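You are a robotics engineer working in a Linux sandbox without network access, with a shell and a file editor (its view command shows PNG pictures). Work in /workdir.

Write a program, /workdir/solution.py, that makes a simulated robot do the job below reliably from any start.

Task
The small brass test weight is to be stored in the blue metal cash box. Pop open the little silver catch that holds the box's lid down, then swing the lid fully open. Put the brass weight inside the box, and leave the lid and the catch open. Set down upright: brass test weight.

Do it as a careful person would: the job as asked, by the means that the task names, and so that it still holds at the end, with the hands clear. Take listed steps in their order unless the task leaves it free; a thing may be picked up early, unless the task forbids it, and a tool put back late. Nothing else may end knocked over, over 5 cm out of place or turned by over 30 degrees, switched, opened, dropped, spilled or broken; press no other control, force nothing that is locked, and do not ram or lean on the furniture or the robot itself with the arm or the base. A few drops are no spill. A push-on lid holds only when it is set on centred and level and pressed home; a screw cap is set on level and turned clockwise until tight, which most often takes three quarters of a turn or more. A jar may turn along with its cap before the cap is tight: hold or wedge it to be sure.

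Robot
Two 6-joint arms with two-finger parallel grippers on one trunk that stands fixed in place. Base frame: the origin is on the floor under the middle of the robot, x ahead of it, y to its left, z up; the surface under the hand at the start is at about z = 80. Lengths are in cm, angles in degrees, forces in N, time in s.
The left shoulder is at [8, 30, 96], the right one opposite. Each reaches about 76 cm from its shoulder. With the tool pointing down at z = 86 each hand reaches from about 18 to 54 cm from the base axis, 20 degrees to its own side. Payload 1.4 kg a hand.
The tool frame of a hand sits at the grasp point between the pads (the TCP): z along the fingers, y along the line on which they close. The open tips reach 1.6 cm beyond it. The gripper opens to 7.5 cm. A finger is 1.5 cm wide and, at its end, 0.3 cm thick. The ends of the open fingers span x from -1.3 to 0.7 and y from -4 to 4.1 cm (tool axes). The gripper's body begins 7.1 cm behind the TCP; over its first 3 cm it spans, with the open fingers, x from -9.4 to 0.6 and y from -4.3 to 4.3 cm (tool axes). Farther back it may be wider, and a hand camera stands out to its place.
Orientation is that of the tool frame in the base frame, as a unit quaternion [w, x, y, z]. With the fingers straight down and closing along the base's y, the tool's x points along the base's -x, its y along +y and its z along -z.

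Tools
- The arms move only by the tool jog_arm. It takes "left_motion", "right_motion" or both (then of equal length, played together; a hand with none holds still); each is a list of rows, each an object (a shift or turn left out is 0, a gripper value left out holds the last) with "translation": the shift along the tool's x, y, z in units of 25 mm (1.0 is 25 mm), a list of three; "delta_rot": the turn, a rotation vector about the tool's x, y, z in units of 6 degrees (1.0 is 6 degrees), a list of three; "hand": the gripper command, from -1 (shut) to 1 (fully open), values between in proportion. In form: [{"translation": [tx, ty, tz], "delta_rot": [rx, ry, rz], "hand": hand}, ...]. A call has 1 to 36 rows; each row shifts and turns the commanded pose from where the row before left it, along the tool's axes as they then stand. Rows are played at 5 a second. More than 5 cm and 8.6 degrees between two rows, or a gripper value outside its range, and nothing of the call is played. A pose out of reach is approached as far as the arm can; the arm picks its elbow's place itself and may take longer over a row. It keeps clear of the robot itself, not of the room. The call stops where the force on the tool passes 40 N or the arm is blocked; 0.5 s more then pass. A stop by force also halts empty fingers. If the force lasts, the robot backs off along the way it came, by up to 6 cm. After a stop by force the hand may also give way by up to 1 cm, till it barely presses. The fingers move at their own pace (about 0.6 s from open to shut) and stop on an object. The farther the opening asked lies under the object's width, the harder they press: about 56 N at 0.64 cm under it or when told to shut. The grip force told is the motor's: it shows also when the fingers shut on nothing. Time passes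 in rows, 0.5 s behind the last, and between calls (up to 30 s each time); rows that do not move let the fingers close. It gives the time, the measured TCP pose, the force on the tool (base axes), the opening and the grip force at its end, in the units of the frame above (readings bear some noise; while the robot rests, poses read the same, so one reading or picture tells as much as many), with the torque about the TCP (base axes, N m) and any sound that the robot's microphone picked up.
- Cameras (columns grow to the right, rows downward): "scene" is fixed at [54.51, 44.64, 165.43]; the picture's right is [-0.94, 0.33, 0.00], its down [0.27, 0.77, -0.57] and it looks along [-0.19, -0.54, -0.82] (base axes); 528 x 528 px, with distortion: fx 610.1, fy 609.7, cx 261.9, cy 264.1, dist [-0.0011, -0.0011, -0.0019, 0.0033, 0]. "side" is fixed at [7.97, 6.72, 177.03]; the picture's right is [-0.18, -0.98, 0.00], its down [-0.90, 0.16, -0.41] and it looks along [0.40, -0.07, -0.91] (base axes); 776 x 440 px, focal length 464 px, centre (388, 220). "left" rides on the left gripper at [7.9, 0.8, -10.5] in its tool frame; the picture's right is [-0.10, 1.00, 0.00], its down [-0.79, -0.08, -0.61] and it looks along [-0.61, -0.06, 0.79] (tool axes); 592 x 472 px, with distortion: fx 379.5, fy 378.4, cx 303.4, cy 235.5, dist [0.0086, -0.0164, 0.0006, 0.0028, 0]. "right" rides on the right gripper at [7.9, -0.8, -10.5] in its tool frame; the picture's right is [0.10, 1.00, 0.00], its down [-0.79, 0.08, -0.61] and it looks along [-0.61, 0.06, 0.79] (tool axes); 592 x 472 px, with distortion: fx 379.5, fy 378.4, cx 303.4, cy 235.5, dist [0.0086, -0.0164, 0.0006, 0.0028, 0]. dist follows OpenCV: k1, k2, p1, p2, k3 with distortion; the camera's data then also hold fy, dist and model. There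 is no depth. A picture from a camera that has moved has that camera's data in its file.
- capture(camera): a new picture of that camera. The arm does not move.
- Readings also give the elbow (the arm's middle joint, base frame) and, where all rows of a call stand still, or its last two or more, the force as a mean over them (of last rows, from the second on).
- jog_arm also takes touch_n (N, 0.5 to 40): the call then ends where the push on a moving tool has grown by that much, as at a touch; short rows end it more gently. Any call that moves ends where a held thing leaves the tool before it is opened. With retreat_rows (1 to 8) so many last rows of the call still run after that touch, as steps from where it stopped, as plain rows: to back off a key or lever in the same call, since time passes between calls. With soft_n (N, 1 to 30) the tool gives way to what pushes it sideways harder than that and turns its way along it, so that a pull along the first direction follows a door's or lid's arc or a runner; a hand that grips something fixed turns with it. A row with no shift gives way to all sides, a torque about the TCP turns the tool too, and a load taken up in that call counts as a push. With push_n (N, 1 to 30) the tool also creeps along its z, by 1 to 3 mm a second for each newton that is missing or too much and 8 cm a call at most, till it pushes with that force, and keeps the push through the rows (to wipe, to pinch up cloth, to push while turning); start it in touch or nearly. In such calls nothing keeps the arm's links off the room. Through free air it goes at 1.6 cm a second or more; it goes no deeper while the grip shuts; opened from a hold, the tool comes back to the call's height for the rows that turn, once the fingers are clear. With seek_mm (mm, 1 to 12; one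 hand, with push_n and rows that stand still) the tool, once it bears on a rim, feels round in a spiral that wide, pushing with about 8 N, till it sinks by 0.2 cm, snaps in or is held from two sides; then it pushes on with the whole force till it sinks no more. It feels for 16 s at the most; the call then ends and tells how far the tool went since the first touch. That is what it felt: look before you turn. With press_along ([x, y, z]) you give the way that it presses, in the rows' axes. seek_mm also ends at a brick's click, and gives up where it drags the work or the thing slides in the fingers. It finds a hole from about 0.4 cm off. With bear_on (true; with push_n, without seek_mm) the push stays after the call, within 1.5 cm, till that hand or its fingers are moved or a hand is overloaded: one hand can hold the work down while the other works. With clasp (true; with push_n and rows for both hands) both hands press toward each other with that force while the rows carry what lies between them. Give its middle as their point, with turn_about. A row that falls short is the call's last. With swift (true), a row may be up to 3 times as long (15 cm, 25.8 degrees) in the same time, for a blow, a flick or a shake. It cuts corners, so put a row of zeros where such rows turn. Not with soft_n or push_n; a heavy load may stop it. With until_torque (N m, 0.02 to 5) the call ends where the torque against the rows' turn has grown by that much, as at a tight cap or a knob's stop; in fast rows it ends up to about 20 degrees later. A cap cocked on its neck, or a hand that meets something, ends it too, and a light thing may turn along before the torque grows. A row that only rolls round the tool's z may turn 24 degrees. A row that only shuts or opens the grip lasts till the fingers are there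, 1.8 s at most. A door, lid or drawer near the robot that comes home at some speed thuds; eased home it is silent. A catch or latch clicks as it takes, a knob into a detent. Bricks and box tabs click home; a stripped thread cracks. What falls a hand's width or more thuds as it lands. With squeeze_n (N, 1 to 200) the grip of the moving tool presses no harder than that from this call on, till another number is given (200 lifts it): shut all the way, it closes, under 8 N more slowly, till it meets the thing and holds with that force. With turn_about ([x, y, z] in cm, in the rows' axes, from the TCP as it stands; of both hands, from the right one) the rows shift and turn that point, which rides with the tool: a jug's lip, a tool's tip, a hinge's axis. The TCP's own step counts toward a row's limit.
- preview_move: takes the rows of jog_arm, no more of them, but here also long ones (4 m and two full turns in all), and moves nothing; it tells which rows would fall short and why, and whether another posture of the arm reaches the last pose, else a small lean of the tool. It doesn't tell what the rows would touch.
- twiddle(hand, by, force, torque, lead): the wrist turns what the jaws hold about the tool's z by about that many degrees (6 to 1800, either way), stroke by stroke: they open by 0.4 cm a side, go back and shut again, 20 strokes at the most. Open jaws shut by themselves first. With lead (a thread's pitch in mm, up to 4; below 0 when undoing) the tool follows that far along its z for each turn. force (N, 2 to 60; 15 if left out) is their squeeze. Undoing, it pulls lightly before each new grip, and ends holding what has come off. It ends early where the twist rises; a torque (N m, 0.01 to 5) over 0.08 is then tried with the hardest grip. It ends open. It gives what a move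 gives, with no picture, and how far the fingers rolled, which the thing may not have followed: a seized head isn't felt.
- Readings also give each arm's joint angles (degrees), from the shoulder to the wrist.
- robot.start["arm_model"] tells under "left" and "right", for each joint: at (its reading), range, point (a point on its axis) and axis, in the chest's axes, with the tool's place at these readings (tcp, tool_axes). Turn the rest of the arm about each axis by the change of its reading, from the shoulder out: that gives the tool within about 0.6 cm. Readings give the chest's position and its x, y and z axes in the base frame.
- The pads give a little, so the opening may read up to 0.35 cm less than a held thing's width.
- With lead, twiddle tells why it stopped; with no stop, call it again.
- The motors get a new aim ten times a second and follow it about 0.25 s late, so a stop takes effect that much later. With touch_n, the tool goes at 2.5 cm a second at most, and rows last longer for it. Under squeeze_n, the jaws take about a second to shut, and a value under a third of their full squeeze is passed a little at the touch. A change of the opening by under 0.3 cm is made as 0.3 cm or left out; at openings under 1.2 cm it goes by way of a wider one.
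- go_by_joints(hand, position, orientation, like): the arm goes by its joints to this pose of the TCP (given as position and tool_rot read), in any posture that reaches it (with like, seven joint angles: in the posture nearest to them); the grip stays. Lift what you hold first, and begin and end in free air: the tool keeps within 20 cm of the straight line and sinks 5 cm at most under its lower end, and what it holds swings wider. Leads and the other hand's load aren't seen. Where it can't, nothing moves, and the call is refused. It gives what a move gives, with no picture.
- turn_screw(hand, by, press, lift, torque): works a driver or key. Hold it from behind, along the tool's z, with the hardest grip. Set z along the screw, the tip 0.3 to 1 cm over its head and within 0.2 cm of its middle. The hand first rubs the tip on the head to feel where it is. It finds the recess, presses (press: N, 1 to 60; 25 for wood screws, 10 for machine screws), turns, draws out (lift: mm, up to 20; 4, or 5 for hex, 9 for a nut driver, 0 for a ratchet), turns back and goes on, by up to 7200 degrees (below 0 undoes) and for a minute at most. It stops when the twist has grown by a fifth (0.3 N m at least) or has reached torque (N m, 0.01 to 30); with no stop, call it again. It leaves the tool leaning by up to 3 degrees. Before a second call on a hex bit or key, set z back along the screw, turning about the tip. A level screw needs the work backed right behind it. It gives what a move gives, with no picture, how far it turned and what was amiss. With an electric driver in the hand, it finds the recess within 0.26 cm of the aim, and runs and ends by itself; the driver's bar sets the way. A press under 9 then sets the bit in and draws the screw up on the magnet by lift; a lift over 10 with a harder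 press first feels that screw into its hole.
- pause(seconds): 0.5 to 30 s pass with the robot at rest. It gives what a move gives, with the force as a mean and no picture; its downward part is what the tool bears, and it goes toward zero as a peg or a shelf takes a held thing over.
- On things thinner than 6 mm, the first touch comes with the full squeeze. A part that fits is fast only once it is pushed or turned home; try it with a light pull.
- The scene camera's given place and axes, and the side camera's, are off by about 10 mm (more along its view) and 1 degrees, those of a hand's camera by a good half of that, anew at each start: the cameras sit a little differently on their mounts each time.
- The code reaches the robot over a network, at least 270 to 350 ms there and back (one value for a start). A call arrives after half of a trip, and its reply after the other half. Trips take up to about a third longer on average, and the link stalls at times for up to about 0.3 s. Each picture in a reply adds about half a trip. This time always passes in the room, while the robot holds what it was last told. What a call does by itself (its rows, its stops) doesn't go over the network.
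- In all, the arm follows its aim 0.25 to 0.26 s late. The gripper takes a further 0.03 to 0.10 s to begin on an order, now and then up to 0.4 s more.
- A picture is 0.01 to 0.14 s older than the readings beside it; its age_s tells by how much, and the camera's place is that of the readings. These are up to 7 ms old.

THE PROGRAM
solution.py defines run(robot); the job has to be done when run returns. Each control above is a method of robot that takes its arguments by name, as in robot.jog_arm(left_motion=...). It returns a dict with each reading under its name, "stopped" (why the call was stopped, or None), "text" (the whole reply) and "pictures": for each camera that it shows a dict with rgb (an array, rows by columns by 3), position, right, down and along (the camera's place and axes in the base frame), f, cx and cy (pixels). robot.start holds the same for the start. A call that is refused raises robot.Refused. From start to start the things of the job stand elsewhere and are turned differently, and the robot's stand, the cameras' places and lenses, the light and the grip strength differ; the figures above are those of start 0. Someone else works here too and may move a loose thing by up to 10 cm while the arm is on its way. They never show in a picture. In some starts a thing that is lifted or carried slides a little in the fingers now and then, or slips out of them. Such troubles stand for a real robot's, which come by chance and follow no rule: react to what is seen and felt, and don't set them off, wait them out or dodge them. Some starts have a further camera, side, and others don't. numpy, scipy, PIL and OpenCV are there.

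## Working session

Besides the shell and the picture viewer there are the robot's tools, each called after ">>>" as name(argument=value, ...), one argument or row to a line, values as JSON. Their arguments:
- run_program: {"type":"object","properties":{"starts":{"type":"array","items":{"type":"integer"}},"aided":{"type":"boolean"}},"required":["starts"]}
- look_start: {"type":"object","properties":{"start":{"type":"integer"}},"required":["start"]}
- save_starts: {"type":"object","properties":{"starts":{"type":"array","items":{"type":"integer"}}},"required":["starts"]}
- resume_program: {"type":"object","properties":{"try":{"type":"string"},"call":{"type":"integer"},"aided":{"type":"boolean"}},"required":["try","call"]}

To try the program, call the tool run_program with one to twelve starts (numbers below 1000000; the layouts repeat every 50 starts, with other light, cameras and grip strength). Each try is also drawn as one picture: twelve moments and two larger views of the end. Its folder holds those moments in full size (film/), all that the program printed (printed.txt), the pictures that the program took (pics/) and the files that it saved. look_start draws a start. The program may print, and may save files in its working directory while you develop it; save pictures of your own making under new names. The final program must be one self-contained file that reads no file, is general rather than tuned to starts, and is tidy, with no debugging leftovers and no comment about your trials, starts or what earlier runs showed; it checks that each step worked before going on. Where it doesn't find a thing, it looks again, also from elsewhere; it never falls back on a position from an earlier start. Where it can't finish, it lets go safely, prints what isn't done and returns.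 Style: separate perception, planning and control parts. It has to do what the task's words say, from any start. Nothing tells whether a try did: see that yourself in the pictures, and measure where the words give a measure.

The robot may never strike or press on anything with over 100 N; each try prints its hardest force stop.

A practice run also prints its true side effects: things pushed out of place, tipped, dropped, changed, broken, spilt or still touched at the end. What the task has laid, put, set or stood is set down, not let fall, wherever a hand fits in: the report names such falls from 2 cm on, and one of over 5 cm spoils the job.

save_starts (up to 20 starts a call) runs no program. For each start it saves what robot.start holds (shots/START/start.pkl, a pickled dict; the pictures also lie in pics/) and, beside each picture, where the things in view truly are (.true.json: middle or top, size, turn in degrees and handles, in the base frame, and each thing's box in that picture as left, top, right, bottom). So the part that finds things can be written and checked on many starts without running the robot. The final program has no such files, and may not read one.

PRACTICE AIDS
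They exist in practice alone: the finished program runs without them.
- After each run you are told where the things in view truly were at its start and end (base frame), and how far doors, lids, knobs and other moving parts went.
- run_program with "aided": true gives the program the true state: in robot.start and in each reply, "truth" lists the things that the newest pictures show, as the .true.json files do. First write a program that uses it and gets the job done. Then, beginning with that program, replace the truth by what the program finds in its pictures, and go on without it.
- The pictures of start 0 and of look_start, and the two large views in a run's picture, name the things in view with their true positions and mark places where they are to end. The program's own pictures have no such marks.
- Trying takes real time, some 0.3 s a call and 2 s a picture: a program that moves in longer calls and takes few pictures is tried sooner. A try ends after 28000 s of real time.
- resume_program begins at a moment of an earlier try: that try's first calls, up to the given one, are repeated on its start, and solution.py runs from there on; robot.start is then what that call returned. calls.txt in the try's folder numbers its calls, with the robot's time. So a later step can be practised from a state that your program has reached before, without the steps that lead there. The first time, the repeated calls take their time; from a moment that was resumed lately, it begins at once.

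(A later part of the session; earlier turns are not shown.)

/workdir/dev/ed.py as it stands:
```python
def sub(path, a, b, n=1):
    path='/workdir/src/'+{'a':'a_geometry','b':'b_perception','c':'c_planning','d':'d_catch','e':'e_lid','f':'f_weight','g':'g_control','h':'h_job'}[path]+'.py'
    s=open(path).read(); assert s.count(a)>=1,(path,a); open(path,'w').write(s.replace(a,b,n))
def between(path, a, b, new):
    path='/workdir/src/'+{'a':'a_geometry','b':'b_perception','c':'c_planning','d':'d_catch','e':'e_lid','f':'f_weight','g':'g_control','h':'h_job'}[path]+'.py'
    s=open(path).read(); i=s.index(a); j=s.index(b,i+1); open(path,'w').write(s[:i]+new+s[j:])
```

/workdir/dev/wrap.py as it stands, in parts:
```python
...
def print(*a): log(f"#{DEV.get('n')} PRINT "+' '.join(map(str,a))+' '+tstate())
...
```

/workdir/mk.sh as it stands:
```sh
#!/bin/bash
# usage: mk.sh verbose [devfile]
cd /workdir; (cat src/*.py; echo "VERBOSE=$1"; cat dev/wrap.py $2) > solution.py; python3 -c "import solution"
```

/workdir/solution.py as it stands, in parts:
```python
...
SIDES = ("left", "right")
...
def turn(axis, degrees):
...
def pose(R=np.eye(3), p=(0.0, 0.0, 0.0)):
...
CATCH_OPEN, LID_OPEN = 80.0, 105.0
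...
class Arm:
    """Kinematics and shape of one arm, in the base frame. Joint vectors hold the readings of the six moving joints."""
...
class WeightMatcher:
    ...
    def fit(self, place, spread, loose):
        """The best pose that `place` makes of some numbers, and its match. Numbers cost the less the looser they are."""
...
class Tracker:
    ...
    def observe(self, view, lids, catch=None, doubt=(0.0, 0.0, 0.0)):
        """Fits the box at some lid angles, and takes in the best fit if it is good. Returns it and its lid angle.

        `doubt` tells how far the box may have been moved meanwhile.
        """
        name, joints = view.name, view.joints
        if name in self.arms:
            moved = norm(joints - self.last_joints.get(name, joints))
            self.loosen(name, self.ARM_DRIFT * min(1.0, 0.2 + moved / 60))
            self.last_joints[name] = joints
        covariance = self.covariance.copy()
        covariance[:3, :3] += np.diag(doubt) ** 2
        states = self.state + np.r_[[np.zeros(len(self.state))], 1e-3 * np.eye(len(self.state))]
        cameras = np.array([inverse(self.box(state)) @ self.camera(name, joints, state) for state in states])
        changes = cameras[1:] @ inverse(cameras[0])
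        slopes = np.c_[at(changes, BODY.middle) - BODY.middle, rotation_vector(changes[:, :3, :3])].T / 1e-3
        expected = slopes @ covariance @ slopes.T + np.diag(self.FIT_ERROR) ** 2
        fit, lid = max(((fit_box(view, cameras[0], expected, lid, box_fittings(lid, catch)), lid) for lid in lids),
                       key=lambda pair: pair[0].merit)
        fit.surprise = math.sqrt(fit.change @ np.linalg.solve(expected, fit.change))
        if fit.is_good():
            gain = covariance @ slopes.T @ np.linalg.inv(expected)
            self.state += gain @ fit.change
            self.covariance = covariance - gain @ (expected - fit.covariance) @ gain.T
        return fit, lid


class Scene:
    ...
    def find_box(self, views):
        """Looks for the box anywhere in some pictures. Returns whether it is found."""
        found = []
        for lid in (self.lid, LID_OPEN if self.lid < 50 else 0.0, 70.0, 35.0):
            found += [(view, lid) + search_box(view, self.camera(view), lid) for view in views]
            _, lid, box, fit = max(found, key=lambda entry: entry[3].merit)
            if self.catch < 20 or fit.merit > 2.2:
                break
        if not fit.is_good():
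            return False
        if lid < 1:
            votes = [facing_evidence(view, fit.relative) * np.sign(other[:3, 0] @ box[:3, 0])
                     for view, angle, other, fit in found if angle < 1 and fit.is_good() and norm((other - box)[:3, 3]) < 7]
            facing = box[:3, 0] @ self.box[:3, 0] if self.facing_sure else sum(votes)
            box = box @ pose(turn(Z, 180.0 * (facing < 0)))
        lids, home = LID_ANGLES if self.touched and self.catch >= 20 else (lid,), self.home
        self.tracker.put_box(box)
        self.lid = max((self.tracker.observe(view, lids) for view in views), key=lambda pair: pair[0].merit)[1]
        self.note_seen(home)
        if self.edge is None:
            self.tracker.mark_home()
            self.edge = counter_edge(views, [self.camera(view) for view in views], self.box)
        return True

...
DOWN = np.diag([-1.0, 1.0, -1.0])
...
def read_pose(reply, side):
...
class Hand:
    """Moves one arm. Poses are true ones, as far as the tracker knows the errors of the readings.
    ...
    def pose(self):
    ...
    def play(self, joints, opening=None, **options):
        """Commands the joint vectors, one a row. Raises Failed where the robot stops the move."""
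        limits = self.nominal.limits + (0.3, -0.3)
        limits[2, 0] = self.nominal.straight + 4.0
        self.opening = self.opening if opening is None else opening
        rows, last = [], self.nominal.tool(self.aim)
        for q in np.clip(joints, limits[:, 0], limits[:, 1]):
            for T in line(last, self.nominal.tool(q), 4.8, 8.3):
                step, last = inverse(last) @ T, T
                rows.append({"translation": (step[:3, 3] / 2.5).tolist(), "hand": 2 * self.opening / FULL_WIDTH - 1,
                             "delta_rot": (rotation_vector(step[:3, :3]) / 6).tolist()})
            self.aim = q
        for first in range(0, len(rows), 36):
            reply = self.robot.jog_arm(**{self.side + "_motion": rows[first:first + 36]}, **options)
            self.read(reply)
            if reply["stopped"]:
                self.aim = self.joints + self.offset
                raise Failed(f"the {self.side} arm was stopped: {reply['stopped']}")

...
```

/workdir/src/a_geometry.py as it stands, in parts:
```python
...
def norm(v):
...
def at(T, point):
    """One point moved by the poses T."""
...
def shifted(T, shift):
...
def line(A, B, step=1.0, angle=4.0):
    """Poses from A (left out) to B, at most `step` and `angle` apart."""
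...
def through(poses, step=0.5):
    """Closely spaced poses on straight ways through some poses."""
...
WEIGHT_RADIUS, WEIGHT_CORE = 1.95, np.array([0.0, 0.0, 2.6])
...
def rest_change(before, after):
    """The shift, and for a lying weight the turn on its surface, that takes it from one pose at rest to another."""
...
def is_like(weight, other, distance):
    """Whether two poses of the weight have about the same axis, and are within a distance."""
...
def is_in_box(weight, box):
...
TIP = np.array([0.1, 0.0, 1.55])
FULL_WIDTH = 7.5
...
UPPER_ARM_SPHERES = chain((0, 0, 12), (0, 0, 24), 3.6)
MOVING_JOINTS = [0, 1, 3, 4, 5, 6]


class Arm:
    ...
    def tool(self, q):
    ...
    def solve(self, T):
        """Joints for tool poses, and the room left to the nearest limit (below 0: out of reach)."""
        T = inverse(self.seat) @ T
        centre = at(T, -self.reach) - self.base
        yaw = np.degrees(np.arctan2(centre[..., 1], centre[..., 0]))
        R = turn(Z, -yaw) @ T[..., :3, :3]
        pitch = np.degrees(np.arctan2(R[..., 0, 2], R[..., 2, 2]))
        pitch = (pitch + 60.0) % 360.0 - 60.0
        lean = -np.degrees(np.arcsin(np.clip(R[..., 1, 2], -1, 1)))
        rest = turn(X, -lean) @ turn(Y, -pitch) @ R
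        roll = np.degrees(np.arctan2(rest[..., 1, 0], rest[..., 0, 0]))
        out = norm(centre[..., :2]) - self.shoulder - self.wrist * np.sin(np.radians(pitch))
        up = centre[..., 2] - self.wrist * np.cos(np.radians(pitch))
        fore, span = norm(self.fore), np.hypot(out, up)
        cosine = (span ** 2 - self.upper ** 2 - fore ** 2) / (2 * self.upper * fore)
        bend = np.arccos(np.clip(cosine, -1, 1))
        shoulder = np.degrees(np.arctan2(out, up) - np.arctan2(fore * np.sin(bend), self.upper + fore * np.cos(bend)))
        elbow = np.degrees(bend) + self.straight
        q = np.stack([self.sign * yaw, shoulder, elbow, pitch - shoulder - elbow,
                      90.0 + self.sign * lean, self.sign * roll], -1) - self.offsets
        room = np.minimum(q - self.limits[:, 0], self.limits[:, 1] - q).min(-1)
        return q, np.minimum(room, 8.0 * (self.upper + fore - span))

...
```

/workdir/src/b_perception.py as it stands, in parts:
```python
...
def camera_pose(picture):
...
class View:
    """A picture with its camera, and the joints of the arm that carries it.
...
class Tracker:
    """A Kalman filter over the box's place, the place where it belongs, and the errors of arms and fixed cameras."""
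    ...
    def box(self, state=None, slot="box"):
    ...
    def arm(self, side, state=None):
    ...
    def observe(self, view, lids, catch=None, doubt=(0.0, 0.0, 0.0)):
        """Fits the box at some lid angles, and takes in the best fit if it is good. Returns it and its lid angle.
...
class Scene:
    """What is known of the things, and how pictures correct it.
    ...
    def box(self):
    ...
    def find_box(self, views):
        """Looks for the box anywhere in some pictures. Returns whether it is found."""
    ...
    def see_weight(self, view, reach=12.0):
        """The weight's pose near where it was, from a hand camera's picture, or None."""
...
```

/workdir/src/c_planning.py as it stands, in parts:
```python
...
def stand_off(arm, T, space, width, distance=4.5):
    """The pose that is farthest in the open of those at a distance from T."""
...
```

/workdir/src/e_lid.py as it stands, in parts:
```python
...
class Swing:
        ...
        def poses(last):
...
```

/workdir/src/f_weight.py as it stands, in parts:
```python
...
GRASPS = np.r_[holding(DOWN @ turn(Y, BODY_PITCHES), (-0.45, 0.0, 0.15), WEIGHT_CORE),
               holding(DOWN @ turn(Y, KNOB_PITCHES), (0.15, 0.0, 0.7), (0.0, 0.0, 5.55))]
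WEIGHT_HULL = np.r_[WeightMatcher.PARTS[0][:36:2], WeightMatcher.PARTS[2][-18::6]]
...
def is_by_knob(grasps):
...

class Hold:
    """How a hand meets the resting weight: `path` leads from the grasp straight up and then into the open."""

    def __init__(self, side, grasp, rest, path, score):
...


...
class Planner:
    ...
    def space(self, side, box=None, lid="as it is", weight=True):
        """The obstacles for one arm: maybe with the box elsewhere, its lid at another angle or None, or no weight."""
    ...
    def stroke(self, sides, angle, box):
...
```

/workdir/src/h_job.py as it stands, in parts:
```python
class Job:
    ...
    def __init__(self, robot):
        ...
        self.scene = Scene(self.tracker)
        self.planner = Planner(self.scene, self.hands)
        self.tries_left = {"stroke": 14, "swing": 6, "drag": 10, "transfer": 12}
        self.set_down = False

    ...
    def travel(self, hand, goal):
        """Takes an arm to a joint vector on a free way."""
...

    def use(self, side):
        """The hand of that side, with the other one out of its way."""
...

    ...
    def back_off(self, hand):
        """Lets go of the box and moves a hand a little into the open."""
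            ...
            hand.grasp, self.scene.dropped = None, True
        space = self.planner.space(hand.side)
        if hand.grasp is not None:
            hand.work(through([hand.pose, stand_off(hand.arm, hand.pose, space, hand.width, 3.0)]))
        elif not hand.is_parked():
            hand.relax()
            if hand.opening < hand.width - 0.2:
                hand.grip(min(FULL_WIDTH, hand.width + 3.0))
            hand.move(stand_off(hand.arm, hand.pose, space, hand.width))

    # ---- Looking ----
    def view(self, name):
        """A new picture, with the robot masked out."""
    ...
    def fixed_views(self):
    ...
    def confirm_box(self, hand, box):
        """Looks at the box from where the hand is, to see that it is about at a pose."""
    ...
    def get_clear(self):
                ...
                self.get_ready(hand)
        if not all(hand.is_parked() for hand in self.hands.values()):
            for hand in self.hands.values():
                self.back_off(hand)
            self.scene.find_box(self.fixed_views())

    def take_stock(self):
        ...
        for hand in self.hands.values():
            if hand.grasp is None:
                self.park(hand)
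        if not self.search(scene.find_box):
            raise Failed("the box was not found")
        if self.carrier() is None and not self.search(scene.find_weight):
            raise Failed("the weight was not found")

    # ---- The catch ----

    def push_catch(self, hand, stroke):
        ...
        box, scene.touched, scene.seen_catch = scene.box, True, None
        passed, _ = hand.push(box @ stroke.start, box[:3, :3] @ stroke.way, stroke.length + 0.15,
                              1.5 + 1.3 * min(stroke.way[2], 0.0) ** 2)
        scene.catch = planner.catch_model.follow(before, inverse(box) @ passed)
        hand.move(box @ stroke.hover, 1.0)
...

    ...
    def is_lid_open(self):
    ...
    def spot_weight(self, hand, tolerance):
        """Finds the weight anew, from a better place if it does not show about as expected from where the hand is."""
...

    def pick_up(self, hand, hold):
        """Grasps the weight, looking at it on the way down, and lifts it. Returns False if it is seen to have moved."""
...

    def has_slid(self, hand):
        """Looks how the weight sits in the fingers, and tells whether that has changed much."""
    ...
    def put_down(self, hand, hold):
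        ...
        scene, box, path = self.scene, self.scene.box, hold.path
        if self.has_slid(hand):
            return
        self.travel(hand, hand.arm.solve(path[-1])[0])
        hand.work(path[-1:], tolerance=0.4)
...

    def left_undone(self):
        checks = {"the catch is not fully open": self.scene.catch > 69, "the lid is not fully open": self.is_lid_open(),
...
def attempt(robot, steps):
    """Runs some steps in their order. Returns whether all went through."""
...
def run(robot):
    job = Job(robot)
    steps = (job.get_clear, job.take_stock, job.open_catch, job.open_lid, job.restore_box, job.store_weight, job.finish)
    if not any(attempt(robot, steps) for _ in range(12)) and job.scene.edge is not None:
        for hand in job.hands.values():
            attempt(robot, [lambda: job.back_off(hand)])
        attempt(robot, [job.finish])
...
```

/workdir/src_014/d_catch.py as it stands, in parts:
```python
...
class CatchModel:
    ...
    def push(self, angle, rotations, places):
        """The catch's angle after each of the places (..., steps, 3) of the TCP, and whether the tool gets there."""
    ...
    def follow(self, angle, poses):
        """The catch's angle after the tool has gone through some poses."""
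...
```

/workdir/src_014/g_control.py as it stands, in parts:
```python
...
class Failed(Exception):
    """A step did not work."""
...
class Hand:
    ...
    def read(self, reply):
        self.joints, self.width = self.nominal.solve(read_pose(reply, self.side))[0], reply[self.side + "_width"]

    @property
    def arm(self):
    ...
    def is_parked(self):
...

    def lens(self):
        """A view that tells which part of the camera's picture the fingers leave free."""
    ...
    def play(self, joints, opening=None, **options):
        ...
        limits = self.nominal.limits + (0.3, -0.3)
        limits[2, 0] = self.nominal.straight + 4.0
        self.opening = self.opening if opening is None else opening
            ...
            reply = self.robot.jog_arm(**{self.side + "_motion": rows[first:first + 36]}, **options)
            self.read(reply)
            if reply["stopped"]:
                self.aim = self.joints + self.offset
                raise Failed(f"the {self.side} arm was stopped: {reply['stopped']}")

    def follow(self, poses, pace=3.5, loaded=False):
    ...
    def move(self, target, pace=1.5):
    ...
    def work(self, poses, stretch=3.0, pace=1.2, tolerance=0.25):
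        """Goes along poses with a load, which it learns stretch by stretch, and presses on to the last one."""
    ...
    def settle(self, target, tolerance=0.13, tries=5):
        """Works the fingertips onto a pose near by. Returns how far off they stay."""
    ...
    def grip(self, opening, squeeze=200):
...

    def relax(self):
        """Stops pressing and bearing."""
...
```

```bash
cd /workdir/dev && cat > e1.py <<'E'
from ed import *
sub('a',"MOVING_JOINTS = [0, 1, 3, 4, 5, 6]\n","MOVING_JOINTS = [0, 1, 3, 4, 5, 6]\nLEAST_BEND = 9.0\n")
sub('a','''        """Joints for tool poses, and the room left to the nearest limit (below 0: out of reach)."""''',
'''        """Joints for tool poses, or for the nearest ones, and the room left to the next limit (below 0: out of reach)."""''')
sub('a',"np.clip(cosine, -1, 1))\n        shoulder","np.clip(cosine, -1, math.cos(math.radians(LEAST_BEND))))\n        shoulder")
sub('g','''reply[self.side + "_width"]
''','''reply[self.side + "_width"]
        self.overstretched = reply[self.side + "_joint angles"][MOVING_JOINTS[2]] < self.nominal.straight - 1.0
''')
sub('g',"self.nominal.straight + 4.0","self.nominal.straight + LEAST_BEND - 3.0")
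sub('g','''            self.read(reply)
            if reply["stopped"]:
                self.aim = self.joints + self.offset
                raise Failed(f"the {self.side} arm was stopped: {reply['stopped']}")
''','''            was_overstretched = self.overstretched
            self.read(reply)
            if reply["stopped"]:
                self.aim = self.joints
                raise Failed(f"the {self.side} arm was stopped: {reply['stopped']}")
        if self.overstretched and not was_overstretched:
            raise Failed(f"the {self.side} elbow has been pushed past straight")
''')
sub('g','''    def relax(self):''','''    def mend_elbow(self):
        """Brings back an elbow that is past straight: with the arm raised, the wrist's limit forces it through."""
        raised = np.minimum(self.joints, (np.inf, 30.0, np.inf, np.inf, np.inf, np.inf))
        bent = np.r_[raised[:3], self.nominal.limits[3, 1], raised[4:]]
        self.follow(self.arm.tool(np.r_[np.linspace(self.joints, raised, 30), np.linspace(raised, bent, 30)]))

    def relax(self):''')
sub('f',"(0.0, 0.0, 5.55))]","(0.0, 0.0, 5.8))]")
sub('f','''class Hold:''','''def grasp_width(grasp):
    return 2.4 if is_by_knob(grasp) else 2 * WEIGHT_RADIUS


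class Hold:''')
sub('h','"stroke": 14,','"stroke": 18,')
sub('h','''        space = self.planner.space(hand.side)
        if hand.grasp is not None:
            hand.work(through([hand.pose, stand_off(hand.arm, hand.pose, space, hand.width, 3.0)]))
        elif not hand.is_parked():
            hand.relax()
            if hand.opening < hand.width - 0.2:
                hand.grip(min(FULL_WIDTH, hand.width + 3.0))
            hand.move(stand_off(hand.arm, hand.pose, space, hand.width))
''','''        if hand.grasp is None:
            hand.relax()
            if hand.opening < hand.width - 0.2:
                hand.grip(min(FULL_WIDTH, hand.width + 3.0))
        if hand.overstretched:
            hand.mend_elbow()
        free = stand_off(hand.arm, hand.pose, self.planner.space(hand.side), hand.width)
        hand.follow(line(hand.pose, free, 0.5), 1.5, hand.grasp is not None)
''')
sub('h','''        if not all(hand.is_parked() for hand in self.hands.values()):
            for hand in self.hands.values():
                self.back_off(hand)
            self.scene.find_box(self.fixed_views())
''','''        for hand in self.busy_hands():
            self.back_off(hand)
            self.scene.touched = True
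            self.scene.find_box(self.fixed_views())
''')
sub('h','''    def use(self, side):''','''    def busy_hands(self):
        return [hand for hand in self.hands.values() if not hand.is_parked()]

    def use(self, side):''')
sub('h','''        passed, _ = hand.push(box @ stroke.start, box[:3, :3] @ stroke.way, stroke.length + 0.15,
                              1.5 + 1.3 * min(stroke.way[2], 0.0) ** 2)
''','''        give = 1.5 + (1.3 + 1.0 * min(len(planner.failed_strokes), 3)) * min(stroke.way[2], 0.0) ** 2
        give += 0.25 * min(len(planner.failed_strokes), 3)
        passed, _ = hand.push(box @ stroke.start, box[:3, :3] @ stroke.way, stroke.length + 0.15, give)
''')
between('h','    def pick_up(self','    def has_slid','''    def close_on_weight(self, hand, target, width):
        """Shuts the fingers at a pose; if they end wider or narrower than they should, once more, higher or lower."""
        for _ in range(2):
            hand.follow(through([hand.pose, target]), 1.2)
            hand.settle(target, 0.2, 4)
            hand.grip(0.0, 50)
            if abs(hand.width - width) < 0.5:
                return
            target = shifted(hand.pose, 0.7 * np.sign(hand.width - width) * Z)
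            hand.grip(FULL_WIDTH)
        raise Failed("the weight was missed")

    def pick_up(self, hand, hold):
        """Grasps the weight, looking at it on the way down, and lifts it. Returns False if it has to be planned anew."""
        scene = self.scene
        hand.grip(FULL_WIDTH)
        self.travel(hand, hand.arm.solve(hold.path[-1])[0])
        above = hand.joints
        if is_in_box(hold.rest, scene.box):
            self.confirm_box(hand, scene.box)
        self.spot_weight(hand, 3.0)
        path = rest_change(hold.rest, scene.weight) @ hold.path
        if not is_like(scene.weight, hold.rest, 3.0) or not hand.can_reach(path, 1.5):
            return False
        if norm(hand.joints - above) > 1.0:
            self.travel(hand, above)
        hand.follow(through([hand.pose] + list(path[-2:0:-1])), 1.2)
        seen, expected = scene.see_weight(self.view(hand.side)), scene.weight
        if seen is not None:
            scene.weight, path = seen, rest_change(hold.rest, seen) @ hold.path
        if not is_like(scene.weight, expected, 3.0) or not hand.can_reach(path, 0.5):
            return False
        self.close_on_weight(hand, path[0], grasp_width(hold.grasp))
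        hand.grasp, scene.weight, scene.dropped, self.set_down = hold.grasp, None, False, False
        hand.work(through(path[:2]), 1.5, 0.8)
        hand.work(through(path[1:]), 4.0, 1.5, 0.5)
        return True

''')
sub('g','''    def lens(self):''','''    def can_reach(self, poses, shortfall):
        """Whether the fingertips get within a distance of each of the poses."""
        joints = np.clip(self.arm.solve(poses)[0], *self.nominal.limits.T)
        return norm(at(self.arm.tool(joints) - poses, TIP)).max() < shortfall

    def lens(self):''')
sub('h','''        if self.has_slid(hand):
            return
        hand.work(through(path[:0:-1])''','''        if self.has_slid(hand) or not hand.can_reach(path, 0.5):
            return
        hand.work(through(path[:0:-1])''')
sub('h','''    def left_undone(self):''','''    def check_lid(self):
        """Sees from afar that the lid has stayed open."""
        self.scene.touched = True
        if self.scene.find_box(self.fixed_views()) and not self.is_lid_open() and self.tries_left["swing"] > 0:
            raise Failed("the lid is no longer fully open")

    def left_undone(self):''')
sub('h',"job.store_weight, job.finish)","job.store_weight, job.finish,\n             job.check_lid)")
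sub('h',"for _ in range(12))","for _ in range(16))")
sub('h','''        for hand in job.hands.values():
            attempt(robot, [lambda''','''        for hand in job.busy_hands():
            attempt(robot, [lambda''')
E
python3 e1.py; cat > t2.py <<'E'
from lib import *
def pic(f):
    j=json.load(open(f[:-4]+'.json')); j=dict(j.get('camera',j)); j['rgb']=cv2.imread(f)[...,::-1].copy(); return j
for d in sys.argv[1:]:
    out=[]
    names=[n for n in ('scene','side') if glob.glob(f'{d}/pics/*_{n}.png')]
    for use in (names,names[:1])[:len(names)]:
        fs={n:sorted(glob.glob(f'{d}/pics/*_{n}.png')) for n in use}
        tr=Tracker({}, {n:camera_pose(pic(fs[n][0])) for n in use}); sc=Scene(tr)
        sc.find_box([View(pic(fs[n][1]),n) for n in use])
        sc.lid,sc.catch,sc.touched=105.,80.,True
        V=[View(pic(fs[n][-1]),n) for n in use]
        t=time.time();ok=sc.find_box(V)
        m=[[round(tr.observe(v,(l,))[0].merit,2) for l in (105.,100.,95.,89.)] for v in V[:1]]
        out.append((len(use),ok,sc.lid,m))
    print(d[8:],out,flush=True)
E
(python3 t2.py ../runs/016_start* > /tmp/o1 &) ; python3 t2.py ../runs/015_start* | sed 's/np.float64//g'; sleep 5; sed 's/np.float64//g' /tmp/o1
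```

```text
015_start1 [(2, True, 0.0, [[(0.62), (0.7), (0.75), (0.72)]]), (1, True, 0.0, [[(0.61), (0.71), (0.76), (0.73)]])]
015_start10 [(2, True, 0.0, [[(0.68), (0.66), (0.67), (0.64)]]), (1, True, 0.0, [[(0.68), (0.66), (0.67), (0.64)]])]
015_start11 [(2, True, 0.0, [[(0.85), (0.84), (0.79), (0.78)]]), (1, True, 0.0, [[(0.91), (0.92), (0.88), (0.87)]])]
015_start12 [(2, True, 105.0, [[(2.5), (1.67), (1.31), (1.28)]]), (1, True, 105.0, [[(2.48), (1.68), (1.32), (1.29)]])]
015_start13 [(2, True, 0.0, [[(0.71), (0.71), (0.74), (0.75)]]), (1, True, 0.0, [[(0.64), (0.64), (0.67), (0.74)]])]
015_start15 [(2, True, 0.0, [[(0.75), (0.91), (0.56), (0.53)]]), (1, True, 0.0, [[(0.75), (0.91), (0.55), (0.53)]])]
015_start17 [(2, True, 0.0, [[(0.62), (0.64), (0.62), (0.84)]]), (1, True, 0.0, [[(0.64), (0.65), (0.65), (0.75)]])]
015_start19 [(2, True, 0.0, [[(0.89), (0.94), (0.96), (0.92)]]), (1, True, 0.0, [[(0.9), (0.95), (0.99), (0.93)]])]
015_start3 [(2, True, 0.0, [[(0.83), (0.56), (0.55), (0.56)]]), (1, True, 0.0, [[(0.83), (0.55), (0.55), (0.57)]])]
015_start5 [(2, True, 0.0, [[(0.68), (0.64), (0.7), (0.82)]]), (1, True, 0.0, [[(0.7), (0.66), (0.71), (0.86)]])]
015_start6 [(2, True, 0.0, [[(0.77), (0.84), (1.03), (0.87)]]), (1, True, 0.0, [[(0.77), (0.86), (1.03), (0.87)]])]
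015_start8 [(2, True, 0.0, [[(0.74), (0.7), (0.73), (0.66)]]), (1, True, 0.0, [[(0.75), (0.72), (0.74), (0.66)]])]
016_start10 [(2, True, 105.0, [[(2.35), (2.23), (1.6), (1.56)]]), (1, True, 105.0, [[(2.38), (2.24), (1.61), (1.57)]])]
016_start22 [(2, True, 105.0, [[(2.67), (2.4), (2.04), (1.89)]]), (1, True, 105.0, [[(2.71), (2.43), (2.05), (1.92)]])]
016_start24 [(2, True, 95.0, [[(1.62), (1.76), (2.31), (1.92)]]), (1, True, 100.0, [[(1.63), (2.35), (2.05), (1.57)]])]
016_start25 [(2, True, 105.0, [[(2.6), (1.94), (1.57), (1.55)]]), (1, True, 105.0, [[(2.58), (1.94), (1.58), (1.56)]])]
016_start29 [(2, True, 105.0, [[(2.74), (2.27), (1.83), (1.79)]]), (1, True, 105.0, [[(2.77), (2.3), (1.83), (1.78)]])]
016_start31 [(2, True, 105.0, [[(2.8), (2.13), (1.66), (1.63)]]), (1, True, 105.0, [[(2.77), (2.09), (1.64), (1.58)]])]
016_start33 [(2, True, 105.0, [[(2.75), (2.2), (1.67), (1.62)]]), (1, True, 105.0, [[(2.74), (2.18), (1.67), (1.63)]])]
016_start36 [(2, True, 105.0, [[(2.69), (1.99), (1.68), (1.74)]]), (1, True, 105.0, [[(2.68), (1.99), (1.69), (1.73)]])]
```

```bash
cd /workdir/dev && cat > e2.py <<'E'
from ed import *
sub('b',"LID_ANGLES if self.touched and self.catch >= 20 else (lid,)","LID_ANGLES if lid > 0 or (self.touched and self.catch >= 20) else (lid,)")
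sub('b',"key=lambda pair: pair[0].merit)\n        fit.surprise","key=lambda pair: pair[0].merit + 0.1 * (pair[1] == LID_OPEN))\n        fit.surprise")
sub('h',"            self.scene.touched = True\n            self.scene.find_box","            self.scene.find_box")
sub('h',"        self.scene.touched = True\n        if self.scene.find_box","        if self.scene.find_box")
sub('h','''        give = 1.5 + (1.3 + 1.0 * min(len(planner.failed_strokes), 3)) * min(stroke.way[2], 0.0) ** 2
        give += 0.25 * min(len(planner.failed_strokes), 3)
''','''        downward, failures = min(stroke.way[2], 0.0) ** 2, min(len(planner.failed_strokes), 3)
        give = 1.5 + 1.3 * downward + (0.25 + downward) * failures
''')
sub('g','''        for first in range(0, len(rows), 36):
            reply = self.robot.jog_arm(**{self.side + "_motion": rows[first:first + 36]}, **options)
            was_overstretched = self.overstretched
''','''        was_overstretched = self.overstretched
        for first in range(0, len(rows), 36):
            reply = self.robot.jog_arm(**{self.side + "_motion": rows[first:first + 36]}, **options)
''')
E
python3 e2.py; cd /workdir; cat > dev/probe.py <<'E'

def run(robot):
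    s=robot.start
    tr=Tracker({side: Arm(s, side) for side in SIDES},{})
    T=read_pose(s,'right'); x,y,z,w=Rotation.from_matrix(T[:3,:3]).as_quat()
    robot.go_by_joints(hand='right',position=T[:3,3].tolist(),orientation=[w,x,y,z])
    h=Hand(robot,'right',tr); print(h.overstretched,h.joints.round(0))
    h.relax(); print(h.overstretched,h.joints.round(0))
    h.mend_elbow(); print(h.overstretched,h.joints.round(0),h.pose[:3,3])
    h.move(pose(turn(Z,-25)@turn(Y,-15)@DOWN,(29,-42,112)),3.5); print(h.overstretched,h.joints.round(0),h.pose[:3,3])
E
(cat src/*.py; cat dev/probe.py) > solution.py
```

```text
(no output)
```

>>> resume_program(
  try="016_start24",
  call=175,
)

```text
start 24: the program ran to its end; ended at 383 s after 4 calls; force stops 0; side effects: test weight was dropped, not set down; brass test weight was let fall 10 cm into its place; picture: runs/023_start24/film.png
truly, at the start (base frame, cm): float box catch middle [64.3, -3.3, 85.5], turned to 0.0 degrees (shut 0.0, open 80.0); float box lid middle [60.5, -11.2, 87.9], turned to -0.0 degrees (shut 0.0, open 105.0); brass test weight middle [72.9, 4.8, 83.0], turned 150.0 degrees; float box middle [60.6, -11.5, 83.7], turned 157.0 degrees
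truly, at the end (base frame, cm): float box catch middle [64.4, -3.4, 84.7], turned to 79.1 degrees (shut 0.0, open 80.0); float box lid middle [56.2, -20.7, 95.8], turned to 105.0 degrees (shut 0.0, open 105.0); brass test weight middle [54.6, -10.3, 83.3], turned -178.0 degrees; float box top [60.3, -11.4, 80.3], turned 157.0 degrees
truly, parts that move: float box catch turns from 0 (shut) to 80 (open) degrees: 0 at the start, 0 to 79.1 on the way, 79.1 at the end; float box lid turns from 0 (shut) to 105 (open) degrees: -0 at the start, -0 to 105 on the way, 105 at the end
True [24. 66. 23. 77. 97. 19.]
True [24. 67. 23. 78. 97. 19.]
False [23. 29. 25. 87. 96. 19.] [ 45.93 -13.34 116.9 ]
False [-27.   3.  68.  88.  90.  -2.] [ 31.86 -43.38 112.28]
```

```bash
cd /workdir && ./mk.sh 2
```

```text
(no output)
```

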